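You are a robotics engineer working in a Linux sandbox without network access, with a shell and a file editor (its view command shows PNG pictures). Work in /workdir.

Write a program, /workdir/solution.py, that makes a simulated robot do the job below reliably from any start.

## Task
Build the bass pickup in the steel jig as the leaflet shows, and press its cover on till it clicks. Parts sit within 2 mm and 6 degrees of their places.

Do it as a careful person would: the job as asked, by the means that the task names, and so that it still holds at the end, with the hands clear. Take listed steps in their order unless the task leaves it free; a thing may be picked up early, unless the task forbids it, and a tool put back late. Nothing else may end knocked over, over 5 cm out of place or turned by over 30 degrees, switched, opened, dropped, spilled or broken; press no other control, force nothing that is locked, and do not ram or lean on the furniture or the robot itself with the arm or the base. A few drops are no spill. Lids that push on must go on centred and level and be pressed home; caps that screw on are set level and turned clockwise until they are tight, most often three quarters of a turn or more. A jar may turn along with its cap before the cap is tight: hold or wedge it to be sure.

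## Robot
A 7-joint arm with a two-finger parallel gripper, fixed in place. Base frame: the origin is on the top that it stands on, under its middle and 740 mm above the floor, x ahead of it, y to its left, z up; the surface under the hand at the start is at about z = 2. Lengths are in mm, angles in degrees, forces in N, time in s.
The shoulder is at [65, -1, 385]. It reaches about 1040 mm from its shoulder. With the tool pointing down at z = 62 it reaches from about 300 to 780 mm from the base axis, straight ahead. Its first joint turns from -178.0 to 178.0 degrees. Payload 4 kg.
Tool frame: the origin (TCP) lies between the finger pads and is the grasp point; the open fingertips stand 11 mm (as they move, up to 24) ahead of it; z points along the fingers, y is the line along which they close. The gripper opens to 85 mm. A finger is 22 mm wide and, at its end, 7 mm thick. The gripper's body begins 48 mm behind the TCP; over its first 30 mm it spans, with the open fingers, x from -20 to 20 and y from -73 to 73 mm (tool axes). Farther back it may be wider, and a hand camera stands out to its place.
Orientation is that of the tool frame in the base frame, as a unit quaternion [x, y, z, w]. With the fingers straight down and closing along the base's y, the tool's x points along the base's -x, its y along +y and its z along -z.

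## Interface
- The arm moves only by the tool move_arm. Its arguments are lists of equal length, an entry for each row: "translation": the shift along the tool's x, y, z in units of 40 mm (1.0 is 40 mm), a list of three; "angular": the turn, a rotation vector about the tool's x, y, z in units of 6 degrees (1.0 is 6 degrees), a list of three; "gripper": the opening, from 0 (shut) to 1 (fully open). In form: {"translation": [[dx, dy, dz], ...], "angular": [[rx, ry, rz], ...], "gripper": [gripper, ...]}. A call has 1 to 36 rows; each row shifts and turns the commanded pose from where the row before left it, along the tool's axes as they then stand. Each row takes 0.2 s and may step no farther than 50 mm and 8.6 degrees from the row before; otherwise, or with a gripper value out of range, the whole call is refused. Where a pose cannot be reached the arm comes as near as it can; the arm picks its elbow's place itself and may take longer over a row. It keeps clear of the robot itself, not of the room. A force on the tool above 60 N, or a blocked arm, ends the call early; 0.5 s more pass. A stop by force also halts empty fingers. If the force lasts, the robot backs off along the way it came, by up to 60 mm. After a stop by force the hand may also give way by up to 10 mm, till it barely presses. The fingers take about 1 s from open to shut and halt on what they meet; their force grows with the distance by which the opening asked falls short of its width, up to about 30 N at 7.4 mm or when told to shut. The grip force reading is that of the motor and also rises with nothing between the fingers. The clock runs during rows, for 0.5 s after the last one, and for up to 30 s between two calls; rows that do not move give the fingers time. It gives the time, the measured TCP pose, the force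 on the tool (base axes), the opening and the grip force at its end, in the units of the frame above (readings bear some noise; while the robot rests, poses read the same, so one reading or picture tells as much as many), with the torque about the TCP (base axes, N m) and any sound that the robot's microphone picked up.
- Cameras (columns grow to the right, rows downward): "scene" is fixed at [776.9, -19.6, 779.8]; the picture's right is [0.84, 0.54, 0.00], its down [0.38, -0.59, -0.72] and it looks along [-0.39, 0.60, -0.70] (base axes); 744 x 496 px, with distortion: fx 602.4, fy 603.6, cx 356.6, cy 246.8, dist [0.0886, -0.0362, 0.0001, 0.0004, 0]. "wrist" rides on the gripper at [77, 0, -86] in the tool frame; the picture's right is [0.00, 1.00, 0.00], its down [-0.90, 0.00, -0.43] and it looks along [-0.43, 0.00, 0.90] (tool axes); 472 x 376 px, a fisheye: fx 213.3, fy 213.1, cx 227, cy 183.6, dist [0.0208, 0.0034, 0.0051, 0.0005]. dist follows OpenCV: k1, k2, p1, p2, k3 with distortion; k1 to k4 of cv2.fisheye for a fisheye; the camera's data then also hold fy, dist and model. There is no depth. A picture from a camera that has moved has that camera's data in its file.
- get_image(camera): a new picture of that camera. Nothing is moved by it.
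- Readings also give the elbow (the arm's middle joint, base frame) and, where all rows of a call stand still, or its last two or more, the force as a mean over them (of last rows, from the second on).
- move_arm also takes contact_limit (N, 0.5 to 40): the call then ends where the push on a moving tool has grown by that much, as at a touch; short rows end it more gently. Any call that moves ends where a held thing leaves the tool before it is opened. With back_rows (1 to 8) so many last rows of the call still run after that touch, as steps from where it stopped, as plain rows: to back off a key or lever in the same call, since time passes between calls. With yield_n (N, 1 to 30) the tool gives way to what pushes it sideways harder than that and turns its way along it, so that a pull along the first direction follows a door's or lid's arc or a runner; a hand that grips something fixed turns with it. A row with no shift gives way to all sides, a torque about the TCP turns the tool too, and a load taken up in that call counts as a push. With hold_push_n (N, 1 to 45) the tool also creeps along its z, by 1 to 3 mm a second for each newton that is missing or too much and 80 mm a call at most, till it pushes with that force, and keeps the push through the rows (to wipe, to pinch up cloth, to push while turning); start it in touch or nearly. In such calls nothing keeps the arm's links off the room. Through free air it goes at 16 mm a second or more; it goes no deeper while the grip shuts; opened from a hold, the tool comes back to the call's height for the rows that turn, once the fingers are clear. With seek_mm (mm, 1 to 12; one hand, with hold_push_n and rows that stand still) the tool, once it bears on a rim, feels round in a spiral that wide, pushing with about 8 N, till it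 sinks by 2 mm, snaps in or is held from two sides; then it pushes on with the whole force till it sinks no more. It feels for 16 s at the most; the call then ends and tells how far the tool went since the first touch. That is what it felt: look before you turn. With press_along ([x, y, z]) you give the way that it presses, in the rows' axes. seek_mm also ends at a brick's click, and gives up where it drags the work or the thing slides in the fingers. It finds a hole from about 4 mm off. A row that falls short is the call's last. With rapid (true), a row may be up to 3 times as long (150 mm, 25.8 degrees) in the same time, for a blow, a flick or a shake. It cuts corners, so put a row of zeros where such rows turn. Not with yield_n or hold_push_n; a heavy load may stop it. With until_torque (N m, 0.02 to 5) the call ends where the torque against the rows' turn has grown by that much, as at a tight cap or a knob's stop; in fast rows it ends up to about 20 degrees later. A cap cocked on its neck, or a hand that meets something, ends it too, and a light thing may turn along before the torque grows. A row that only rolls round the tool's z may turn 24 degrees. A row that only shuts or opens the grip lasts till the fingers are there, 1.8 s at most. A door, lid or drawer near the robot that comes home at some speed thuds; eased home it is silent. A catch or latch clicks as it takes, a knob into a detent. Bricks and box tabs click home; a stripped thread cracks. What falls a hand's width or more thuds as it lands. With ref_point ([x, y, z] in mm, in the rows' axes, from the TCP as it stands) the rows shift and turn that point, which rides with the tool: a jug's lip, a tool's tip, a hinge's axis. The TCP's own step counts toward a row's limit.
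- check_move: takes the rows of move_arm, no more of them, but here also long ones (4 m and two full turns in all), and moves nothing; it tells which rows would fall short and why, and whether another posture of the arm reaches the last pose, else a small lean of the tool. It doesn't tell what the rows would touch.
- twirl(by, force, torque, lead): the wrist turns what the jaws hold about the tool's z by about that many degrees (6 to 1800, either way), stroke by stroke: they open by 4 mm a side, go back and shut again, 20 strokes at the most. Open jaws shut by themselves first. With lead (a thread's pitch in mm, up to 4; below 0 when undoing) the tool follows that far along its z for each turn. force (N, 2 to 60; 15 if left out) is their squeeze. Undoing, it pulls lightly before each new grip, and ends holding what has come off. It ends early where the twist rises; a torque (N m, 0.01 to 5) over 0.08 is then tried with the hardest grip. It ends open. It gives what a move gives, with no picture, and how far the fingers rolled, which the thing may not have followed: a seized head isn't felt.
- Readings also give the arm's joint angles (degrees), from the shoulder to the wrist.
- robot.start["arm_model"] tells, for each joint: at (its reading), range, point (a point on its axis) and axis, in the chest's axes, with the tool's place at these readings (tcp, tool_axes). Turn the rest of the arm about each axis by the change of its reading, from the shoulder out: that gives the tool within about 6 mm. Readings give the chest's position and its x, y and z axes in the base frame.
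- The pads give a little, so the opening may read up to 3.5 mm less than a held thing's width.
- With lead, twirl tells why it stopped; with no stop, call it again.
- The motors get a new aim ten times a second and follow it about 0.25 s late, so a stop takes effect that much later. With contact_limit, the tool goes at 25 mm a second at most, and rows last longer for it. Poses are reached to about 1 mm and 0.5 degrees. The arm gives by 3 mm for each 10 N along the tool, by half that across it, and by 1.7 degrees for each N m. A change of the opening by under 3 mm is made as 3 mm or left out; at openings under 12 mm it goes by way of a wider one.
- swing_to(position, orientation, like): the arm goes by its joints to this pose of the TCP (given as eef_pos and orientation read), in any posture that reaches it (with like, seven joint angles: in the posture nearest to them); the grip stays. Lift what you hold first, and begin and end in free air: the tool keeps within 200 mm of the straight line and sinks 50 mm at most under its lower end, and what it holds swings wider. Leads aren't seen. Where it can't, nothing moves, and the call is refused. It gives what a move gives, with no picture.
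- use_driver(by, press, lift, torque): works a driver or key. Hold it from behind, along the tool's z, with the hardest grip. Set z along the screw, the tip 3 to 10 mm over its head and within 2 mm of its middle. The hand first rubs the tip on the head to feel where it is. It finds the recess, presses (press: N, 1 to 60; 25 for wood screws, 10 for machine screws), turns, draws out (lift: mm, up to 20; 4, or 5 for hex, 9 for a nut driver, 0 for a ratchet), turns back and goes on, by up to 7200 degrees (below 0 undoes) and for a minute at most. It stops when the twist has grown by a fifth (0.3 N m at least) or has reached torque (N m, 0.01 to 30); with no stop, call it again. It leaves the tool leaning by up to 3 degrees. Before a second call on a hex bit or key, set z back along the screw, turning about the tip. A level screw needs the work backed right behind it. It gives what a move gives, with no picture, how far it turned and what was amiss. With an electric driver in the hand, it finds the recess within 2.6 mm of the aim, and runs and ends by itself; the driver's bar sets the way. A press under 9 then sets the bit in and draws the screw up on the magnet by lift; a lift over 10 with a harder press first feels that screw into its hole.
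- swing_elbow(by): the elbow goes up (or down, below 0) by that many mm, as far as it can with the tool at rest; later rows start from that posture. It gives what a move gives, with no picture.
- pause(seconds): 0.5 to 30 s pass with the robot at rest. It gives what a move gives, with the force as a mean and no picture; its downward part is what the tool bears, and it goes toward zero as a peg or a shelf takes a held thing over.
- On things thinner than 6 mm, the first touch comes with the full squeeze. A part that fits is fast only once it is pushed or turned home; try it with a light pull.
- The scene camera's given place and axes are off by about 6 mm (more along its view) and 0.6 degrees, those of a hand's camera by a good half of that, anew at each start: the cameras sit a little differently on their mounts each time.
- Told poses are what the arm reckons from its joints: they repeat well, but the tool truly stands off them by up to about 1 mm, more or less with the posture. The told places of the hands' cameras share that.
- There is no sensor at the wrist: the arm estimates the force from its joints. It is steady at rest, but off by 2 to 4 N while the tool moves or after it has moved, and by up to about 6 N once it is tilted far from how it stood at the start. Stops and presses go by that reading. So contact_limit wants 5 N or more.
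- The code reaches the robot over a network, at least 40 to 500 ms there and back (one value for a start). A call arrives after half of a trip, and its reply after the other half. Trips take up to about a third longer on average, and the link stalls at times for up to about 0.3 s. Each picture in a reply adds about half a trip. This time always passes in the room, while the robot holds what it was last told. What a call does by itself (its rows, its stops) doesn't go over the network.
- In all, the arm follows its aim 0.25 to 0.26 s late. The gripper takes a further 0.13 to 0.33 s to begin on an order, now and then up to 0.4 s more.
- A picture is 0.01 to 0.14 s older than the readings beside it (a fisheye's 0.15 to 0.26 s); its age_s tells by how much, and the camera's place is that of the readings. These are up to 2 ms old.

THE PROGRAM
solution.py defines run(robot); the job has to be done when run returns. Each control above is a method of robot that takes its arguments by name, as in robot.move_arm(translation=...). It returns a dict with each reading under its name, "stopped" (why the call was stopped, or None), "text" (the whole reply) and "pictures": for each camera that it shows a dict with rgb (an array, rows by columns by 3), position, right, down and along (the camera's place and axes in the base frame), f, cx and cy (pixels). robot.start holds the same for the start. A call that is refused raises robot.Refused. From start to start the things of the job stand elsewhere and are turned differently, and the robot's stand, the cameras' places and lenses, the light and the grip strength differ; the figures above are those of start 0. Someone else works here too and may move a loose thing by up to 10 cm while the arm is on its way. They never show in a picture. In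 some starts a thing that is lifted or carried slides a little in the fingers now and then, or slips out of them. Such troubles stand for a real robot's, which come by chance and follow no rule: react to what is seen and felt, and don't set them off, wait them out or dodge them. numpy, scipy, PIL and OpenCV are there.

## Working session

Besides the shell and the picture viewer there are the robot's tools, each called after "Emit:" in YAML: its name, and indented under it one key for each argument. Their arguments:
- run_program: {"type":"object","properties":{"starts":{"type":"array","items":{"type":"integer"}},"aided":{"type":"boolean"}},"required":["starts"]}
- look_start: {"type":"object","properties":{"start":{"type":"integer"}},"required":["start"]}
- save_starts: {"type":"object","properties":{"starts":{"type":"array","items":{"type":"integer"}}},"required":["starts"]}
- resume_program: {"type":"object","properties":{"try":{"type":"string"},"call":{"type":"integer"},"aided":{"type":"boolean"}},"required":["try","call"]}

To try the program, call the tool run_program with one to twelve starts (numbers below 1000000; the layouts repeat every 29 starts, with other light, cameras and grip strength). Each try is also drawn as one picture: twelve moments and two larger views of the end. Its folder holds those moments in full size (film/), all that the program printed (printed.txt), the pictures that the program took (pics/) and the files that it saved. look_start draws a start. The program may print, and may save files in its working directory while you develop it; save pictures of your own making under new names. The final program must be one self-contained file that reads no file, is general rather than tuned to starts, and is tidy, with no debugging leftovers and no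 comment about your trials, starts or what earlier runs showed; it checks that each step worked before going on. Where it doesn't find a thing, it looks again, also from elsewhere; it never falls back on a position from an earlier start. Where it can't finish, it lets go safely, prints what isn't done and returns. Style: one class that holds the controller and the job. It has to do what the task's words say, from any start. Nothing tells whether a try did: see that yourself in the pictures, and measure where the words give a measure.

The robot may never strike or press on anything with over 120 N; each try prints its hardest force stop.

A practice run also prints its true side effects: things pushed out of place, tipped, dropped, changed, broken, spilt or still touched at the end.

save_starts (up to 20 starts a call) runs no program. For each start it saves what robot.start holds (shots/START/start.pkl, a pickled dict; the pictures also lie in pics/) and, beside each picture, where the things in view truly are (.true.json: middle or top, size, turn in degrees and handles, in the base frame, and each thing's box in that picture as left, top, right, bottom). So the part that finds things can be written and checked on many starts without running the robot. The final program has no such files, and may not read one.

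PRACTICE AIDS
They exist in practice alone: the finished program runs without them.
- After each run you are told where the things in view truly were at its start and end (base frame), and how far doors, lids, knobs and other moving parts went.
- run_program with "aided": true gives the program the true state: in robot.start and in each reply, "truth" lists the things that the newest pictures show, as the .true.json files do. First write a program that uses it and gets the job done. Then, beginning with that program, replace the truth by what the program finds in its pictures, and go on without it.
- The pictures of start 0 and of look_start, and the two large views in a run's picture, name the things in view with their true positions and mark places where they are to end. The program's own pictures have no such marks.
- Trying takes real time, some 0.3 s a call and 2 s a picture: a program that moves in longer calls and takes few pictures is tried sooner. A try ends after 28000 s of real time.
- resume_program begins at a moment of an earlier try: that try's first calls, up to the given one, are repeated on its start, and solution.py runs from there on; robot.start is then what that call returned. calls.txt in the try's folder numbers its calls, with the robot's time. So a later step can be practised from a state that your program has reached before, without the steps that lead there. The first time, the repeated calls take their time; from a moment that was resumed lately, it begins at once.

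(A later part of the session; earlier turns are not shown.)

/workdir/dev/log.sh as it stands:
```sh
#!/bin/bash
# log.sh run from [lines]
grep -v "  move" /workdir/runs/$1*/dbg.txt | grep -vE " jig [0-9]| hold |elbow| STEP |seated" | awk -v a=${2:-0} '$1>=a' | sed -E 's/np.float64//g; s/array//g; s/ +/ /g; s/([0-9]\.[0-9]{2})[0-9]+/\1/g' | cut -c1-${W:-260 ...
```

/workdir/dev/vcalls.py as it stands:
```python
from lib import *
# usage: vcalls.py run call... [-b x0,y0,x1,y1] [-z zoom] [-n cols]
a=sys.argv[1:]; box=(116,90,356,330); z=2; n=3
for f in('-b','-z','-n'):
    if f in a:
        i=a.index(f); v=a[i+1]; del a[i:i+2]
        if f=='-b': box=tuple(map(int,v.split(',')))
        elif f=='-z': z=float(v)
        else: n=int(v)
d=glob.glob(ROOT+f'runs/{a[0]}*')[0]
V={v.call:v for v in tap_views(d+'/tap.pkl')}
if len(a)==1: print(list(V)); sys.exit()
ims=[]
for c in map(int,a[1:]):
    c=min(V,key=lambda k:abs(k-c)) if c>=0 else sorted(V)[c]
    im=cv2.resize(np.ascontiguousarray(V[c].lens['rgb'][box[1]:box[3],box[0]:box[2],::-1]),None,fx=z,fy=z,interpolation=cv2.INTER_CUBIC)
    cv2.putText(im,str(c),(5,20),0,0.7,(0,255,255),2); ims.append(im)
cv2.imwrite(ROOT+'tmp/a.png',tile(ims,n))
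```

Emit:
run_program:
  starts: [148,130,131,135,136,138,139,140,141,143,144,129]
  aided: true

```text
start 148: the program ran to its end; ended at 695 s after 350 calls; force stops 0; side effects: none; picture: runs/025_start148/film.png
truly, at the start (base frame, mm): pickup jig middle [445.0, 430.0, 23.0], turned 90.0 degrees; bar magnet middle [345.0, 265.0, 21.0], turned 90.0 degrees; base plate middle [352.0, 494.0, 22.0], turned -99.0 degrees; wound coil middle [547.0, 395.0, 14.0], turned -47.0 degrees; wound coil middle [437.0, 572.0, 17.0], turned 48.0 degrees; pole piece middle [281.0, 186.0, 12.0], turned -87.0 degrees; pole piece middle [337.0, 204.0, 20.0], turned -170.0 degrees; pole piece middle [420.0, 207.0, 20.0], turned 91.0 degrees; pole piece middle [379.0, 260.0, 20.0], turned -96.0 degrees; pole piece middle [550.0, 302.0, 12.0], turned 137.0 degrees; pole piece middle [307.0, 581.0, 20.0], turned 51.0 degrees; pole piece middle [391.0, 317.0, 20.0], turned 167.0 degrees; pole piece middle [277.0, 405.0, 12.0], turned 27.0 degrees; bass pickup cover middle [537.0, 618.0, 17.0], turned 149.0 degrees; leaflet middle [-9.0, 457.0, 133.0], turned 94.0 degrees; blue job board middle [415.0, 430.0, 10.0], turned 90.0 degrees
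truly, at the end (base frame, mm): pickup jig middle [445.0, 430.0, 23.0], turned 90.0 degrees; base plate middle [445.0, 431.0, 34.0], turned -90.0 degrees; pole piece middle [456.0, 403.0, 38.0], turned -106.0 degrees; pole piece middle [435.0, 460.0, 38.0], turned -176.0 degrees; pole piece middle [435.0, 402.0, 38.0], turned 160.0 degrees; pole piece middle [435.0, 422.0, 38.0], turned -44.0 degrees; pole piece middle [435.0, 441.0, 38.0], turned -166.0 degrees; pole piece middle [456.0, 441.0, 38.0], turned 31.0 degrees; pole piece middle [456.0, 422.0, 38.0], turned 161.0 degrees; pole piece middle [456.0, 460.0, 38.0], turned -17.0 degrees; bass pickup cover middle [445.0, 431.0, 38.0], turned 90.0 degrees; blue job board middle [415.0, 430.0, 10.0], turned 90.0 degrees; polish bottle middle [480.0, 130.0, 52.0], turned 90.0 degrees; fret oil bottle middle [549.0, 130.0, 43.0], turned 90.0 degrees; pick tin middle [472.0, 55.0, 30.0], turned 90.0 degrees; orange duster middle [330.0, 68.0, 22.0], its own corners [[281.0, 36.0, 1.0], [255.0, 108.0, 3.0], [375.0, 38.0, 31.0], [395.0, -5.0, 1.0]], 20% lying open
Setback: the plate is not where it was.
A plate lies amiss and has to be taken up again.
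Setback: the jig is not where it was.
Setback: the cover would not go in.
The pickup is built and its cover has clicked.

start 130: the program ran to its end; ended at 502 s after 262 calls; force stops 0; side effects: none; picture: runs/025_start130/film.png
truly, at the start (base frame, mm): pickup jig middle [395.0, 430.0, 23.0], turned 90.0 degrees; bar magnet middle [295.0, 265.0, 21.0], turned 90.0 degrees; base plate middle [268.0, 443.0, 24.0], turned 52.0 degrees; wound coil middle [307.0, 557.0, 17.0], turned -2.0 degrees; wound coil middle [287.0, 646.0, 17.0], turned -144.0 degrees; pole piece middle [504.0, 258.0, 12.0], turned -135.0 degrees; pole piece middle [331.0, 311.0, 20.0], turned 57.0 degrees; pole piece middle [501.0, 645.0, 12.0], turned -143.0 degrees; pole piece middle [254.0, 297.0, 20.0], turned -126.0 degrees; pole piece middle [378.0, 298.0, 20.0], turned -15.0 degrees; pole piece middle [456.0, 313.0, 20.0], turned -132.0 degrees; pole piece middle [278.0, 180.0, 7.0], turned 180.0 degrees; pole piece middle [321.0, 173.0, 12.0], turned -84.0 degrees; bass pickup cover middle [497.0, 381.0, 16.0], turned -128.0 degrees; blue job board middle [365.0, 430.0, 10.0], turned 90.0 degrees; leaflet middle [-44.0, 555.0, 133.0], turned 78.0 degrees
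truly, at the end (base frame, mm): pickup jig middle [395.0, 430.0, 23.0], turned 90.0 degrees; base plate middle [396.0, 430.0, 34.0], turned 90.0 degrees; pole piece middle [407.0, 421.0, 38.0], turned -76.0 degrees; pole piece middle [406.0, 402.0, 38.0], turned 61.0 degrees; pole piece middle [385.0, 402.0, 38.0], turned 150.0 degrees; pole piece middle [385.0, 421.0, 38.0], turned -165.0 degrees; pole piece middle [407.0, 440.0, 38.0], turned 37.0 degrees; pole piece middle [407.0, 458.0, 38.0], turned -86.0 degrees; pole piece middle [385.0, 459.0, 38.0], turned -105.0 degrees; pole piece middle [385.0, 440.0, 38.0], turned 1.0 degrees; bass pickup cover middle [396.0, 430.0, 38.0], turned -90.0 degrees; blue job board middle [365.0, 430.0, 10.0], turned 90.0 degrees; polish bottle middle [430.0, 130.0, 52.0], turned 90.0 degrees; fret oil bottle middle [499.0, 130.0, 43.0], turned 90.0 degrees; pick tin middle [422.0, 55.0, 30.0], turned 90.0 degrees; orange duster middle [280.0, 68.0, 22.0], its own corners [[231.0, 36.0, 1.0], [205.0, 108.0, 3.0], [325.0, 38.0, 31.0], [345.0, -5.0, 1.0]], 20% lying open
Setback: a pose was out of reach.
The pickup is built and its cover has clicked.

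start 131: the program ran to its end; ended at 450 s after 241 calls; force stops 0; side effects: none; picture: runs/025_start131/film.png
truly, at the start (base frame, mm): pickup jig middle [395.0, 530.0, 23.0], turned 90.0 degrees; bar magnet middle [295.0, 365.0, 21.0], turned 90.0 degrees; base plate middle [283.0, 530.0, 24.0], turned 90.0 degrees; wound coil middle [497.0, 631.0, 12.0], turned -89.0 degrees; wound coil middle [369.0, 653.0, 17.0], turned -12.0 degrees; pole piece middle [474.0, 513.0, 20.0], turned -164.0 degrees; pole piece middle [336.0, 516.0, 20.0], turned -26.0 degrees; pole piece middle [419.0, 415.0, 20.0], turned -39.0 degrees; pole piece middle [503.0, 411.0, 12.0], turned 55.0 degrees; pole piece middle [226.0, 447.0, 12.0], turned -37.0 degrees; pole piece middle [354.0, 272.0, 12.0], turned -107.0 degrees; pole piece middle [316.0, 452.0, 20.0], turned 9.0 degrees; pole piece middle [307.0, 424.0, 20.0], turned -104.0 degrees; bass pickup cover middle [262.0, 690.0, 18.0], turned 159.0 degrees; fret oil bottle middle [499.0, 230.0, 43.0], turned 90.0 degrees; wax jar middle [499.0, 155.0, 25.0], turned 90.0 degrees
truly, at the end (base frame, mm): pickup jig middle [395.0, 531.0, 23.0], turned 90.0 degrees; base plate middle [395.0, 531.0, 34.0], turned 90.0 degrees; pole piece middle [406.0, 522.0, 38.0], turned -124.0 degrees; pole piece middle [384.0, 541.0, 38.0], turned -10.0 degrees; pole piece middle [406.0, 560.0, 38.0], turned 5.0 degrees; pole piece middle [384.0, 522.0, 38.0], turned 82.0 degrees; pole piece middle [406.0, 503.0, 38.0], turned -50.0 degrees; pole piece middle [384.0, 560.0, 38.0], turned -88.0 degrees; pole piece middle [406.0, 541.0, 38.0], turned 50.0 degrees; pole piece middle [384.0, 503.0, 38.0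], turned -147.0 degrees; bass pickup cover middle [395.0, 531.0, 38.0], turned 91.0 degrees; blue job board middle [365.0, 530.0, 10.0], turned 90.0 degrees; polish bottle middle [430.0, 230.0, 52.0], turned 90.0 degrees; fret oil bottle middle [499.0, 230.0, 43.0], turned 90.0 degrees; pick tin middle [422.0, 155.0, 30.0], turned 90.0 degrees; orange duster middle [280.0, 168.0, 22.0], its own corners [[231.0, 136.0, 1.0], [205.0, 208.0, 3.0], [325.0, 138.0, 31.0], [345.0, 95.0, 1.0]], 20% lying open
The pickup is built and its cover has clicked.

start 135: the program ran to its end; ended at 421 s after 243 calls; force stops 0; side effects: none; picture: runs/025_start135/film.png
truly, at the start (base frame, mm): pickup jig middle [469.0, 502.0, 23.0], turned -171.0 degrees; bar magnet middle [295.0, 365.0, 21.0], turned 90.0 degrees; base plate middle [226.0, 468.0, 12.0], turned -91.0 degrees; wound coil middle [495.0, 700.0, 14.0], turned 67.0 degrees; wound coil middle [335.0, 641.0, 17.0], turned 126.0 degrees; pole piece middle [433.0, 276.0, 12.0], turned -98.0 degrees; pole piece middle [340.0, 393.0, 20.0], turned 92.0 degrees; pole piece middle [461.0, 605.0, 20.0], turned -177.0 degrees; pole piece middle [308.0, 488.0, 20.0], turned 80.0 degrees; pole piece middle [423.0, 323.0, 20.0], turned 10.0 degrees; pole piece middle [349.0, 495.0, 20.0], turned -98.0 degrees; pole piece middle [500.0, 295.0, 12.0], turned -92.0 degrees; pole piece middle [249.0, 624.0, 20.0], turned -8.0 degrees; bass pickup cover middle [227.0, 685.0, 16.0], turned 8.0 degrees; blue job board middle [365.0, 530.0, 10.0], turned 90.0 degrees; polish bottle middle [430.0, 230.0, 52.0], turned 90.0 degrees
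truly, at the end (base frame, mm): pickup jig middle [470.0, 502.0, 23.0], turned -170.0 degrees; base plate middle [470.0, 503.0, 34.0], turned -170.0 degrees; pole piece middle [482.0, 494.0, 38.0], turned -147.0 degrees; pole piece middle [463.0, 490.0, 38.0], turned 101.0 degrees; pole piece middle [501.0, 497.0, 38.0], turned -141.0 degrees; pole piece middle [459.0, 512.0, 38.0], turned 37.0 degrees; pole piece middle [444.0, 487.0, 38.0], turned 14.0 degrees; pole piece middle [441.0, 508.0, 38.0], turned -136.0 degrees; pole piece middle [497.0, 518.0, 38.0], turned -76.0 degrees; pole piece middle [478.0, 515.0, 38.0], turned -72.0 degrees; bass pickup cover middle [470.0, 503.0, 38.0], turned 10.0 degrees; blue job board middle [365.0, 530.0, 10.0], turned 90.0 degrees; polish bottle middle [430.0, 230.0, 52.0], turned 90.0 degrees; fret oil bottle middle [499.0, 230.0, 43.0], turned 90.0 degrees; wax jar middle [499.0, 155.0, 25.0], turned 90.0 degrees; pick tin middle [422.0, 155.0, 30.0], turned 90.0 degrees
The pickup is built and its cover has clicked.

start 136: the program ran to its end; ended at 602 s after 300 calls; force stops 0; side effects: none; picture: runs/025_start136/film.png
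truly, at the start (base frame, mm): pickup jig middle [413.0, 604.0, 23.0], turned 46.0 degrees; bar magnet middle [245.0, 415.0, 21.0], turned 90.0 degrees; base plate middle [192.0, 628.0, 19.0], turned -177.0 degrees; wound coil middle [400.0, 745.0, 17.0], turned 90.0 degrees; wound coil middle [308.0, 728.0, 17.0], turned 23.0 degrees; pole piece middle [288.0, 474.0, 20.0], turned -26.0 degrees; pole piece middle [202.0, 521.0, 20.0], turned -3.0 degrees; pole piece middle [453.0, 429.0, 12.0], turned -170.0 degrees; pole piece middle [222.0, 323.0, 12.0], turned 46.0 degrees; pole piece middle [184.0, 567.0, 12.0], turned -32.0 degrees; pole piece middle [402.0, 332.0, 7.0], turned -180.0 degrees; pole piece middle [211.0, 419.0, 20.0], turned 97.0 degrees; pole piece middle [334.0, 330.0, 7.0], turned 180.0 degrees; bass pickup cover middle [176.0, 731.0, 15.0], turned 110.0 degrees; polish bottle middle [380.0, 280.0, 52.0], turned 90.0 degrees; pick tin middle [372.0, 205.0, 30.0], turned 90.0 degrees
truly, at the end (base frame, mm): pickup jig middle [413.0, 605.0, 23.0], turned 46.0 degrees; base plate middle [414.0, 605.0, 34.0], turned 46.0 degrees; pole piece middle [399.0, 606.0, 38.0], turned -33.0 degrees; pole piece middle [413.0, 620.0, 38.0], turned 6.0 degrees; pole piece middle [426.0, 633.0, 38.0], turned -159.0 degrees; pole piece middle [415.0, 591.0, 38.0], turned 131.0 degrees; pole piece middle [442.0, 618.0, 38.0], turned -47.0 degrees; pole piece middle [386.0, 593.0, 38.0], turned 154.0 degrees; pole piece middle [428.0, 605.0, 38.0], turned -158.0 degrees; pole piece middle [402.0, 577.0, 38.0], turned 160.0 degrees; bass pickup cover middle [414.0, 605.0, 38.0], turned 46.0 degrees; blue job board middle [315.0, 580.0, 10.0], turned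 90.0 degrees; polish bottle middle [380.0, 280.0, 52.0], turned 90.0 degrees; fret oil bottle middle [449.0, 280.0, 43.0], turned 90.0 degrees; maple caddy middle [315.0, 958.0, 13.0], turned 90.0 degrees; wax jar middle [449.0, 205.0, 25.0], turned 90.0 degrees
Setback: stopped in row 10: the held thing left the tool; the commanded pose is now the measured one.
The pickup is built and its cover has clicked.

start 138: the program ran to its end; ended at 409 s after 230 calls; force stops 0; side effects: none; picture: runs/025_start138/film.png
truly, at the start (base frame, mm): pickup jig middle [422.0, 573.0, 23.0], turned -2.0 degrees; bar magnet middle [295.0, 365.0, 21.0], turned 90.0 degrees; base plate middle [234.0, 460.0, 15.0], turned -3.0 degrees; wound coil middle [487.0, 672.0, 16.0], turned -46.0 degrees; wound coil middle [378.0, 730.0, 17.0], turned -61.0 degrees; pole piece middle [338.0, 425.0, 20.0], turned -124.0 degrees; pole piece middle [298.0, 279.0, 12.0], turned 107.0 degrees; pole piece middle [331.0, 725.0, 20.0], turned 174.0 degrees; pole piece middle [359.0, 634.0, 20.0], turned -43.0 degrees; pole piece middle [478.0, 400.0, 20.0], turned 128.0 degrees; pole piece middle [477.0, 501.0, 20.0], turned 126.0 degrees; pole piece middle [350.0, 275.0, 12.0], turned -86.0 degrees; pole piece middle [313.0, 651.0, 20.0], turned -52.0 degrees; bass pickup cover middle [273.0, 578.0, 18.0], turned 11.0 degrees; blue job board middle [365.0, 530.0, 10.0], turned 90.0 degrees; orange duster middle [280.0, 168.0, 22.0], its own corners [[231.0, 136.0, 1.0], [205.0, 208.0, 3.0], [325.0, 138.0, 31.0], [345.0, 95.0, 1.0]], 20% lying open
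truly, at the end (base frame, mm): pickup jig middle [422.0, 573.0, 23.0], turned -2.0 degrees; base plate middle [423.0, 574.0, 34.0], turned -2.0 degrees; pole piece middle [451.0, 562.0, 38.0], turned -77.0 degrees; pole piece middle [432.0, 584.0, 38.0], turned -168.0 degrees; pole piece middle [412.0, 563.0, 38.0], turned 149.0 degrees; pole piece middle [413.0, 585.0, 38.0], turned -132.0 degrees; pole piece middle [451.0, 584.0, 38.0], turned 132.0 degrees; pole piece middle [395.0, 586.0, 38.0], turned 71.0 degrees; pole piece middle [393.0, 564.0, 38.0], turned -59.0 degrees; pole piece middle [431.0, 563.0, 38.0], turned -81.0 degrees; bass pickup cover middle [423.0, 574.0, 38.0], turned -3.0 degrees; blue job board middle [365.0, 530.0, 10.0], turned 90.0 degrees; polish bottle middle [430.0, 230.0, 52.0], turned 90.0 degrees; maple caddy middle [365.0, 908.0, 13.0], turned 90.0 degrees; fret oil bottle middle [499.0, 230.0, 43.0], turned 90.0 degrees; pick tin middle [422.0, 155.0, 30.0], turned 90.0 degrees
The pickup is built and its cover has clicked.

start 139: the program ran to its end; ended at 442 s after 252 calls; force stops 0; side effects: none; picture: runs/025_start139/film.png
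truly, at the start (base frame, mm): pickup jig middle [445.0, 430.0, 23.0], turned 90.0 degrees; bar magnet middle [345.0, 265.0, 21.0], turned 90.0 degrees; base plate middle [333.0, 430.0, 24.0], turned 90.0 degrees; wound coil middle [449.0, 569.0, 17.0], turned 134.0 degrees; wound coil middle [547.0, 485.0, 14.0], turned -14.0 degrees; pole piece middle [414.0, 238.0, 20.0], turned 139.0 degrees; pole piece middle [280.0, 443.0, 12.0], turned -142.0 degrees; pole piece middle [530.0, 345.0, 20.0], turned 116.0 degrees; pole piece middle [388.0, 528.0, 20.0], turned -125.0 degrees; pole piece middle [279.0, 509.0, 12.0], turned -178.0 degrees; pole piece middle [547.0, 258.0, 12.0], turned 58.0 degrees; pole piece middle [358.0, 199.0, 20.0], turned 82.0 degrees; pole piece middle [377.0, 330.0, 20.0], turned -143.0 degrees; bass pickup cover middle [278.0, 593.0, 15.0], turned -99.0 degrees; leaflet middle [4.0, 540.0, 133.0], turned 101.0 degrees
truly, at the end (base frame, mm): pickup jig middle [446.0, 430.0, 23.0], turned 90.0 degrees; base plate middle [446.0, 431.0, 34.0], turned 90.0 degrees; pole piece middle [436.0, 460.0, 38.0], turned 120.0 degrees; pole piece middle [457.0, 402.0, 38.0], turned -153.0 degrees; pole piece middle [457.0, 459.0, 38.0], turned 162.0 degrees; pole piece middle [457.0, 440.0, 38.0], turned -105.0 degrees; pole piece middle [435.0, 402.0, 38.0], turned 155.0 degrees; pole piece middle [435.0, 440.0, 38.0], turned 59.0 degrees; pole piece middle [457.0, 421.0, 38.0], turned 141.0 degrees; pole piece middle [435.0, 421.0, 38.0], turned 180.0 degrees; bass pickup cover middle [446.0, 431.0, 38.0], turned -90.0 degrees; blue job board middle [415.0, 430.0, 10.0], turned 90.0 degrees; polish bottle middle [480.0, 130.0, 52.0],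 turned 90.0 degrees; fret oil bottle middle [549.0, 130.0, 43.0], turned 90.0 degrees; pick tin middle [472.0, 55.0, 30.0], turned 90.0 degrees; orange duster middle [330.0, 68.0, 22.0], its own corners [[281.0, 36.0, 1.0], [255.0, 108.0, 3.0], [375.0, 38.0, 31.0], [395.0, -5.0, 1.0]], 20% lying open
The pickup is built and its cover has clicked.

start 140: the program ran to its end; ended at 392 s after 229 calls; force stops 0; side effects: none; picture: runs/025_start140/film.png
truly, at the start (base frame, mm): pickup jig middle [345.0, 530.0, 23.0], turned 90.0 degrees; bar magnet middle [245.0, 365.0, 21.0], turned 90.0 degrees; base plate middle [178.0, 511.0, 18.0], turned -23.0 degrees; wound coil middle [441.0, 555.0, 15.0], turned 140.0 degrees; wound coil middle [183.0, 639.0, 14.0], turned 165.0 degrees; pole piece middle [240.0, 289.0, 12.0], turned 37.0 degrees; pole piece middle [412.0, 444.0, 20.0], turned -18.0 degrees; pole piece middle [354.0, 284.0, 12.0], turned -124.0 degrees; pole piece middle [254.0, 446.0, 20.0], turned 8.0 degrees; pole piece middle [224.0, 577.0, 20.0], turned -73.0 degrees; pole piece middle [290.0, 430.0, 20.0], turned -142.0 degrees; pole piece middle [180.0, 356.0, 12.0], turned -113.0 degrees; pole piece middle [323.0, 415.0, 20.0], turned -6.0 degrees; bass pickup cover middle [389.0, 711.0, 18.0], turned 82.0 degrees; polish bottle middle [380.0, 230.0, 52.0], turned 90.0 degrees; fret oil bottle middle [449.0, 230.0, 43.0], turned 90.0 degrees
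truly, at the end (base frame, mm): pickup jig middle [345.0, 530.0, 23.0], turned 90.0 degrees; base plate middle [345.0, 530.0, 34.0], turned -90.0 degrees; pole piece middle [356.0, 540.0, 38.0], turned 56.0 degrees; pole piece middle [335.0, 540.0, 38.0], turned -15.0 degrees; pole piece middle [335.0, 559.0, 38.0], turned -78.0 degrees; pole piece middle [335.0, 521.0, 38.0], turned 21.0 degrees; pole piece middle [356.0, 559.0, 38.0], turned -68.0 degrees; pole piece middle [335.0, 502.0, 38.0], turned -179.0 degrees; pole piece middle [356.0, 502.0, 38.0], turned -105.0 degrees; pole piece middle [356.0, 521.0, 38.0], turned 43.0 degrees; bass pickup cover middle [345.0, 530.0, 38.0], turned 90.0 degrees; blue job board middle [315.0, 530.0, 10.0], turned 90.0 degrees; polish bottle middle [380.0, 230.0, 52.0], turned 90.0 degrees; fret oil bottle middle [449.0, 230.0, 43.0], turned 90.0 degrees; pick tin middle [372.0, 155.0, 30.0], turned 90.0 degrees; orange duster middle [230.0, 168.0, 22.0], its own corners [[181.0, 136.0, 1.0], [155.0, 208.0, 3.0], [275.0, 138.0, 31.0], [295.0, 95.0, 1.0]], 20% lying open
The pickup is built and its cover has clicked.

start 141: the program ran to its end; ended at 494 s after 276 calls; force stops 0; side effects: none; picture: runs/025_start141/film.png
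truly, at the start (base frame, mm): pickup jig middle [366.0, 553.0, 23.0], turned -124.0 degrees; bar magnet middle [245.0, 365.0, 21.0], turned 90.0 degrees; base plate middle [196.0, 560.0, 19.0], turned -40.0 degrees; wound coil middle [400.0, 695.0, 17.0], turned 90.0 degrees; wound coil middle [334.0, 748.0, 17.0], turned 93.0 degrees; pole piece middle [341.0, 444.0, 20.0], turned -95.0 degrees; pole piece middle [198.0, 439.0, 20.0], turned -15.0 degrees; pole piece middle [283.0, 346.0, 20.0], turned -114.0 degrees; pole piece middle [429.0, 413.0, 20.0], turned 178.0 degrees; pole piece middle [397.0, 445.0, 20.0], turned -170.0 degrees; pole piece middle [388.0, 272.0, 12.0], turned -4.0 degrees; pole piece middle [198.0, 410.0, 20.0], turned 84.0 degrees; pole piece middle [371.0, 407.0, 20.0], turned 124.0 degrees; bass pickup cover middle [246.0, 716.0, 18.0], turned 93.0 degrees; fret oil bottle middle [449.0, 230.0, 43.0], turned 90.0 degrees; wax jar middle [449.0, 155.0, 25.0], turned 90.0 degrees
truly, at the end (base frame, mm): pickup jig middle [366.0, 553.0, 23.0], turned -124.0 degrees; base plate middle [366.0, 554.0, 34.0], turned -124.0 degrees; pole piece middle [391.0, 572.0, 38.0], turned -6.0 degrees; pole piece middle [342.0, 537.0, 38.0], turned -20.0 degrees; pole piece middle [353.0, 553.0, 38.0], turned -111.0 degrees; pole piece middle [381.0, 556.0, 38.0], turned -163.0 degrees; pole piece middle [363.0, 568.0, 38.0], turned -167.0 degrees; pole piece middle [370.0, 540.0, 38.0], turned 2.0 degrees; pole piece middle [360.0, 524.0, 38.0], turned 71.0 degrees; pole piece middle [374.0, 584.0, 38.0], turned 130.0 degrees; bass pickup cover middle [366.0, 554.0, 38.0], turned 56.0 degrees; blue job board middle [315.0, 530.0, 10.0],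 turned 90.0 degrees; polish bottle middle [380.0, 230.0, 52.0], turned 90.0 degrees; fret oil bottle middle [449.0, 230.0, 43.0], turned 90.0 degrees; maple caddy middle [315.0, 908.0, 13.0], turned 90.0 degrees; leaflet middle [-49.0, 540.0, 133.0], turned 90.0 degrees
Setback: stopped in row 4: the held thing left the tool; the commanded pose is now the measured one.
A pole lies amiss and has to be taken up again.
The pickup is built and its cover has clicked.

start 143: the program ran to its end; ended at 1043 s after 582 calls; force stops 0; side effects: none; picture: runs/025_start143/film.png
truly, at the start (base frame, mm): pickup jig middle [429.0, 405.0, 23.0], turned 115.0 degrees; bar magnet middle [345.0, 265.0, 21.0], turned 90.0 degrees; base plate middle [294.0, 398.0, 18.0], turned -120.0 degrees; wound coil middle [527.0, 572.0, 17.0], turned 110.0 degrees; wound coil middle [448.0, 633.0, 17.0], turned -101.0 degrees; pole piece middle [276.0, 312.0, 12.0], turned 137.0 degrees; pole piece middle [513.0, 173.0, 12.0], turned -146.0 degrees; pole piece middle [551.0, 303.0, 12.0], turned -16.0 degrees; pole piece middle [471.0, 520.0, 20.0], turned -69.0 degrees; pole piece middle [432.0, 217.0, 20.0], turned -77.0 degrees; pole piece middle [426.0, 567.0, 20.0], turned -154.0 degrees; pole piece middle [387.0, 236.0, 20.0], turned -9.0 degrees; pole piece middle [548.0, 385.0, 12.0], turned -168.0 degrees; bass pickup cover middle [323.0, 546.0, 18.0], turned -149.0 degrees; wax jar middle [549.0, 55.0, 25.0], turned 90.0 degrees; pick tin middle [472.0, 55.0, 30.0], turned 90.0 degrees
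truly, at the end (base frame, mm): pickup jig middle [429.0, 405.0, 23.0], turned 115.0 degrees; bar magnet middle [429.0, 405.0, 25.0], turned 115.0 degrees; base plate middle [430.0, 405.0, 34.0], turned -65.0 degrees; wound coil middle [420.0, 401.0, 37.0], turned 115.0 degrees; wound coil middle [440.0, 410.0, 37.0], turned -65.0 degrees; pole piece middle [452.0, 384.0, 38.0], turned 134.0 degrees; pole piece middle [526.0, 170.0, 7.0], turned -103.0 degrees; pole piece middle [444.0, 402.0, 38.0], turned 0.0 degrees; pole piece middle [428.0, 436.0, 38.0], turned -34.0 degrees; pole piece middle [416.0, 410.0, 38.0], turned -83.0 degrees; pole piece middle [436.0, 419.0, 38.0], turned -121.0 degrees; pole piece middle [424.0, 393.0, 38.0], turned -10.0 degrees; pole piece middle [432.0, 375.0, 38.0], turned -175.0 degrees; bass pickup cover middle [323.0, 546.0, 18.0], turned -149.0 degrees; blue job board middle [415.0, 430.0, 10.0], turned 90.0 degrees; polish bottle middle [480.0, 129.0, 52.0], turned 91.0 degrees
Setback: the fingers missed the pole.
Setback: there is no room to grasp the pole.
Setback: the pole is not where it was.
Setback: the pole is not where it was.
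Setback: no pole was found.
Setback: there is no room to grasp the pole.
Setback: no pole was found.
Setback: there is no room to grasp the pole.
Setback: the pole is not where it was.
A pole lies amiss and has to be taken up again.
Setback: the fingers missed the pole.
Setback: the pole is not where it was.
Setback: the fingers missed the pole.
Setback: no pole was found.
Not fitted: 1 x pole, 1 x cover.

start 144: the program ran to its end; ended at 472 s after 268 calls; force stops 0; side effects: none; picture: runs/025_start144/film.png
truly, at the start (base frame, mm): pickup jig middle [345.0, 580.0, 23.0], turned 90.0 degrees; bar magnet middle [245.0, 415.0, 21.0], turned 90.0 degrees; base plate middle [234.0, 536.0, 23.0], turned 62.0 degrees; wound coil middle [194.0, 813.0, 16.0], turned -21.0 degrees; wound coil middle [195.0, 709.0, 16.0], turned -67.0 degrees; pole piece middle [314.0, 357.0, 20.0], turned -10.0 degrees; pole piece middle [338.0, 674.0, 20.0], turned 10.0 degrees; pole piece middle [185.0, 453.0, 7.0], turned -90.0 degrees; pole piece middle [259.0, 328.0, 12.0], turned 153.0 degrees; pole piece middle [416.0, 531.0, 20.0], turned 38.0 degrees; pole piece middle [427.0, 493.0, 20.0], turned -136.0 degrees; pole piece middle [428.0, 587.0, 20.0], turned 115.0 degrees; pole piece middle [449.0, 368.0, 12.0], turned -73.0 degrees; bass pickup cover middle [298.0, 772.0, 18.0], turned 115.0 degrees; leaflet middle [-89.0, 550.0, 133.0], turned 86.0 degrees; blue job board middle [315.0, 580.0, 10.0], turned 90.0 degrees
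truly, at the end (base frame, mm): pickup jig middle [345.0, 580.0, 23.0], turned 90.0 degrees; base plate middle [345.0, 581.0, 34.0], turned 90.0 degrees; pole piece middle [357.0, 609.0, 38.0], turned 16.0 degrees; pole piece middle [356.0, 590.0, 38.0], turned 24.0 degrees; pole piece middle [335.0, 609.0, 38.0], turned -168.0 degrees; pole piece middle [335.0, 590.0, 38.0], turned 153.0 degrees; pole piece middle [356.0, 571.0, 38.0], turned 74.0 degrees; pole piece middle [335.0, 571.0, 38.0], turned -135.0 degrees; pole piece middle [335.0, 552.0, 38.0], turned 69.0 degrees; pole piece middle [356.0, 552.0, 38.0], turned -60.0 degrees; bass pickup cover middle [345.0, 581.0, 38.0], turned 89.0 degrees; blue job board middle [315.0, 580.0, 10.0], turned 90.0 degrees; polish bottle middle [380.0, 280.0, 52.0], turned 90.0 degrees; fret oil bottle middle [449.0, 280.0, 43.0], turned 90.0 degrees; pick tin middle [372.0, 205.0, 30.0], turned 90.0 degrees; maple caddy middle [315.0, 958.0, 13.0], turned 90.0 degrees
Setback: stopped in row 1: the held thing left the tool; the commanded pose is now the measured one.
The pickup is built and its cover has clicked.

start 129: the program ran to its end; ended at 893 s after 579 calls; force stops 0; side effects: none; picture: runs/025_start129/film.png
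truly, at the start (base frame, mm): pickup jig middle [348.0, 611.0, 23.0], turned -89.0 degrees; bar magnet middle [245.0, 415.0, 21.0], turned 90.0 degrees; base plate middle [258.0, 589.0, 23.0], turned -95.0 degrees; wound coil middle [449.0, 516.0, 9.0], turned -99.0 degrees; wound coil middle [419.0, 673.0, 17.0], turned -97.0 degrees; pole piece middle [356.0, 332.0, 7.0], turned 180.0 degrees; pole piece middle [182.0, 560.0, 12.0], turned 45.0 degrees; pole piece middle [203.0, 459.0, 20.0], turned -7.0 degrees; pole piece middle [176.0, 658.0, 12.0], turned 35.0 degrees; pole piece middle [215.0, 490.0, 20.0], turned 50.0 degrees; pole piece middle [287.0, 471.0, 20.0], turned -35.0 degrees; pole piece middle [186.0, 355.0, 12.0], turned -81.0 degrees; pole piece middle [329.0, 725.0, 20.0], turned 177.0 degrees; bass pickup cover middle [323.0, 781.0, 18.0], turned -166.0 degrees; fret oil bottle middle [449.0, 280.0, 43.0], turned 90.0 degrees; wax jar middle [449.0, 205.0, 25.0], turned 90.0 degrees
truly, at the end (base frame, mm): pickup jig middle [348.0, 611.0, 23.0], turned -89.0 degrees; bar magnet middle [348.0, 611.0, 25.0], turned 91.0 degrees; base plate middle [349.0, 612.0, 34.0], turned -89.0 degrees; wound coil middle [360.0, 612.0, 37.0], turned -89.0 degrees; wound coil middle [338.0, 612.0, 37.0], turned -89.0 degrees; pole piece middle [356.0, 332.0, 7.0], turned 180.0 degrees; pole piece middle [339.0, 602.0, 38.0], turned 29.0 degrees; pole piece middle [339.0, 583.0, 38.0], turned -52.0 degrees; pole piece middle [360.0, 602.0, 38.0], turned 41.0 degrees; pole piece middle [360.0, 584.0, 38.0], turned 45.0 degrees; pole piece middle [359.0, 622.0, 38.0], turned -17.0 degrees; pole piece middle [316.0, 517.0, 15.0], turned -12.0 degrees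; pole piece middle [338.0, 621.0, 38.0], turned 166.0 degrees; bass pickup cover middle [323.0, 781.0, 18.0], turned -166.0 degrees; blue job board middle [315.0, 580.0, 10.0], turned 90.0 degrees; polish bottle middle [380.0, 280.0, 52.0], turned 90.0 degrees
Setback: stopped in row 11: the held thing left the tool; the commanded pose is now the measured one.
Setback: the fingers missed the pole.
A pole lies amiss and has to be taken up again.
A pole lies amiss and has to be taken up again.
Setback: there is no room to grasp the pole.
Setback: the fingers missed the pole.
A pole lies amiss and has to be taken up again.
A pole lies amiss and has to be taken up again.
Setback: the fingers missed the pole.
A pole lies amiss and has to be taken up again.
Setback: the fingers missed the pole.
A pole lies amiss and has to be taken up again.
Setback: there is no room to grasp the pole.
A pole lies amiss and has to be taken up again.
Setback: there is no room to grasp the pole.
A pole lies amiss and has to be taken up again.
Setback: there is no room to grasp the pole.
A pole lies amiss and has to be taken up again.
Setback: there is no room to grasp the pole.
A pole lies amiss and has to be taken up again.
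Setback: there is no room to grasp the pole.
A pole lies amiss and has to be taken up again.
Setback: the pole is not where it was.
A pole lies amiss and has to be taken up again.
Setback: there is no room to grasp the pole.
Not fitted: 2 x pole, 1 x cover.
```

```bash
cd /workdir; n=$(grep -n SETBACK runs/025_start143/dbg.txt | head -1 | cut -d: -f1); sed -n "$((n-9)),$((n))p" runs/025_start143/dbg.txt | cut -c1-220; W=250 dev/log.sh 025_start143 $(sed -n "${n}p" runs/025_start143/dbg.txt | cut -d' ' -f1) 400 | grep -vE "seat pole|felt" | head -70
```

```text
196   move 13 [509.56 179.46  88.83] [-0.65 -0.31  0.25  0.15  0.32 -0.  ] [ 16  49 -10  98  18  34  36] 371.8 22.8 [-0.6, 1.6, 0.9]   
198  sighted pole 0.52 [-2.72 -0.05 -0.02  1.86 -0.98  0.  ]
198  grasp [ -0.    0.  -26.1   0.   -0.   75. ] 22.5 16
199   move 3 [513.66 178.41  59.86] [-0.41 -0.46  0.5  -0.16 -0.17 -0.11] [17 53 -9 95 18 35 36] 375.2 22.8 [-0.2, 1.0, -0.7]   
200   move 7 [513.57 178.43  43.87] [ 0.08 -0.49  0.56  0.13  0.2  -0.12] [17 55 -9 94 19 33 36] 377.3 22.8 [-0.3, 1.5, 0.3]   
201   move 1 [513.43 178.48  43.7 ] [ 1.   -0.04 -2.28  0.09  0.14 -0.09] [17 55 -9 94 19 34 36] 379.3 0.0 [-0.6, 2.6, 0.9]  stopped in row 1: the held thing left the tool; the commande 
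202   move 1 [513.43 178.48  43.7 ] [ 0.77  0.23 -2.16 -0.05  0.32 -0.01] [17 55 -9 94 19 33 36] 380.3 0.0 [-0.8, 3.3, 3.9]   
203   move 1 [513.57 178.73  44.33] [ 0.64  0.14 -1.52  0.11  0.05 -0.01] [17 55 -9 94 19 34 36] 382.2 22.8 [-0.5, 2.9, 0.0]   
204   move 6 [513.95 178.85  84.77] [-0.84 -0.11  1.23  0.08  0.03  0.08] [ 16  51 -11  95  18  38  37] 384.2 22.8 [-1.1, 0.4, 0.1]   
204 SETBACK the fingers missed the pole
204 SETBACK the fingers missed the pole
223 survey cover 322,546,18 t0 0.76; lying pole 527,171,7 t0 0.34;
232 on jig pole [-15. 17. 42.] t4 s0.32 m0.20; pole [-35. -15. 43.] t3 s0.28 m0.20; lying pole [-34. -8. 31.] t0 s0.35 m0.18; pole [ 2. 17. 34.] t2 s0.32 m0.15; lying pole [-34. -13. 31.] t0 s0.36 m0.14;
235 sighted lying pole 0.65 [ 1.95 1.72 0.35 -0. -0.11 2. ]
235 SETBACK there is no room to grasp the pole
254 survey cover 322,546,18 t0 0.76; lying pole 498,223,14 t0 0.14;
263 on jig pole [-18. 17. 38.] t5 s0.30 m0.22; pole [ 2. 17. 34.] t7 s0.33 m0.19; pole [-35. -16. 38.] t3 s0.23 m0.16; pole [-37. 17. 38.] t1 s0.23 m0.14; lying pole [-120. -19. 1.] t0 s0.42 m0.14;
266 sighted lying pole 0.47 [-2.85 0.01 0.35 -0. 0.03 -1.2 ]
266 SETBACK the pole is not where it was
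285 survey cover 322,546,18 t0 0.76; lying pole 417,222,14 t0 0.16;
294 on jig pole [-17. 17. 36.] t6 s0.31 m0.22; pole [ 3. 16. 42.] t5 s0.35 m0.21; pole [-35. -14. 43.] t3 s0.27 m0.18; lying pole [-37. -11. 37.] t0 s0.24 m0.14; pole [-38. -1. 43.] t1 s0.26 m0.13;
297 sighted lying pole 0.55 [-7.69 1.67 -0.62 -0.01 -0.31 -5.72]
297 SETBACK the pole is not where it was
316 survey cover 322,546,18 t0 0.77;
326 on jig pole [-17. 17. 41.] t2 s0.30 m0.21; pole [-35. -15. 43.] t2 s0.28 m0.20; pole [-37. 18. 42.] t6 s0.25 m0.17; pole [ 2. 17. 32.] t4 s0.31 m0.15; lying pole [-35. -6. 31.] t0 s0.31 m0.15;
326 SETBACK no pole was found
345 survey cover 322,546,18 t0 0.76; lying pole 527,171,7 t0 0.34;
354 on jig pole [-35. -15. 43.] t3 s0.26 m0.18; pole [-19. 17. 41.] t2 s0.27 m0.17; lying pole [-35. -8. 31.] t0 s0.32 m0.16; lying pole [-34. -13. 31.] t0 s0.29 m0.13; lying pole [-122. -23. 1.] t0 s0.41 m0.11;
357 sighted lying pole 0.69 [ 1.41 1.31 0.28 0. -0.07 1.6 ]
357 SETBACK there is no room to grasp the pole
376 survey cover 322,546,18 t0 0.76;
385 on jig pole [-20. 17. 41.] t5 s0.31 m0.21; pole [-37. 18. 42.] t7 s0.26 m0.18; pole [ 2. 17. 42.] t3 s0.31 m0.17; pole [-35. -15. 43.] t3 s0.24 m0.17; lying pole [-36. -6. 31.] t0 s0.29 m0.17;
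385 SETBACK no pole was found
404 survey cover 322,546,18 t0 0.76; lying pole 526,171,7 t0 0.33;
413 on jig pole [-18. 17. 36.] t3 s0.31 m0.19; pole [-37. 18. 43.] t6 s0.28 m0.18; pole [-35. -15. 37.] t2 s0.25 m0.17; pole [ 2. 18. 34.] t2 s0.35 m0.17; pole [-39. -1. 42.] t0 s0.30 m0.16;
416 sighted lying pole 0.7 [ 2.33 1.56 0.28 -0. 0.19 0.62]
416 SETBACK there is no room to grasp the pole
435 survey cover 322,546,18 t0 0.76; lying pole 497,222,14 t0 0.10;
444 on jig pole [-17. 17. 38.] t2 s0.34 m0.23; pole [-35. -15. 43.] t4 s0.25 m0.17; lying pole [-35. -7. 31.] t0 s0.29 m0.14; lying pole [-35. -14. 31.] t0 s0.29 m0.11; pole [-39. -1. 38.] t10 s0.29 m0.11;
447 sighted lying pole 0.44 [-6.77 -2.56 -0.52 0. -0.46 -5.54]
447 SETBACK the pole is not where it was
466 survey cover 322,546,18 t0 0.75; lying pole 498,265,14 t0 0.17;
475 on jig pole [ 2. 16. 42.] t3 s0.37 m0.21; pole [-19. 17. 35.] t5 s0.29 m0.21; pole [-35. -15. 38.] t2 s0.26 m0.18; pole [-36. 17. 42.] t1 s0.24 m0.16; lying pole [-35. -13. 31.] t0 s0.37 m0.15;
478 sighted pole 0.38 [-1.83 -1.01 0.41 -2.26 1.14 -0. ]
478 grasp [ 0. 0. -26.1 -0. -0. 60. ] 22.5 14
483 SETBACK the fingers missed the pole
502 survey cover 322,546,18 t0 0.77; lying pole 418,225,14 t0 0.11;
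511 on jig pole [-19. 17. 35.] t8 s0.33 m0.24; pole [-37. 18. 42.] t7 s0.26 m0.18; pole [-35. -15. 43.] t3 s0.23 m0.16; lying pole [-35. -6. 32.] t0 s0.31 m0.15; lying pole [-38. -1. 32.] t0 s0.27 m0.13;
514 sighted lying pole 0.46 [-5.63 3.81 -0.28 -0.01 0.2 5.16]
514 SETBACK the pole is not where it was
533 survey cover 322,546,18 t0 0.75; lying pole 523,172,14 t0 0.20;
543 on jig pole [ 2. 18. 33.] t4 s0.35 m0.21; pole [-35. -15. 42.] t2 s0.28 m0.20; pole [-19. 18. 35.] t3 s0.28 m0.20; pole [-37. 17. 42.] t1 s0.27 m0.19; lying pole [-35. -8. 31.] t0 s0.30 m0.16;
547 sighted lying pole 0.73 [ 2.43 0.97 -0.19 0. -0. 1.49]
547 grasp [ 9.99 0. -23.16 0. -30. 0. ] 22.5 22
551 SETBACK the fingers missed the pole
571 survey cover 322,546,18 t0 0.75;
581 on jig pole [-17. 17. 37.] t5 s0.33 m0.21; pole [-35. -15. 43.] t3 s0.27 m0.19; lying pole [-35. -6. 31.] t0 s0.29 m0.14; lying pole [-34. -13. 31.] t0 s0.35 m0.14; pole [-37. 18. 42.] t3 s0.22 m0.14;
581 SETBACK no pole was found
```

```bash
cd /workdir/dev && cat vfit.py; grep -E "^(2[0-9]|1[0-9]) survey" ../runs/025_start143/dbg.txt | cut -c1-600; python vcalls.py 025_start143 198 235 547 -z 1.6 -n 3 -b 86,40,386,340
```

```text
from lib import *
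def draw(j,v,members,pose,box=(60,20,412,330),z=2.2):
    pts=[]
    cam=inverse(v.tool@v.mount)
    for i,(k,seat) in enumerate(members):
        p,_,w=contour(k,inverse(cam@pose@seat)[:3,3],v.lens['f'])
        P=carry(pose@seat,p); ab=[(pose@s,SHAPES[o].blocks) for o,s in members[i+1:]]
        pts.append(P[in_sight(v,P,ab)])
    return crop(v,carry(cam,np.vstack(pts)),box,z)
if __name__=='__main__':
    name=sys.argv[1]; ims=[]
    for c in map(int,sys.argv[2:]):
        j=state(name,c); v=run_views(name)[c]
        ims.append(draw(j,v,j.built,j.jig))
    print(untwist(inverse(MOUNT)@j.mount).round(2))
    cv2.imwrite(ROOT+'tmp/a.png',tile(ims,2))
19 survey jig 428,405,16 t1 0.78; plate 294,398,13 t16 0.63; cover 322,546,18 t0 0.76; magnet 344,266,20 t0 0.83; coil 447,633,16 t1 0.77; coil 526,572,17 t0 0.74; pole 275,312,11 t3 0.65; pole 547,386,12 t2 0.62; pole 550,303,11 t1 0.57; pole 386,236,19 t2 0.55; pole 425,567,19 t0 0.54; pole 432,217,19 t1 0.49; pole 470,520,19 t0 0.48; pole 510,178,17 t2 0.19;
```

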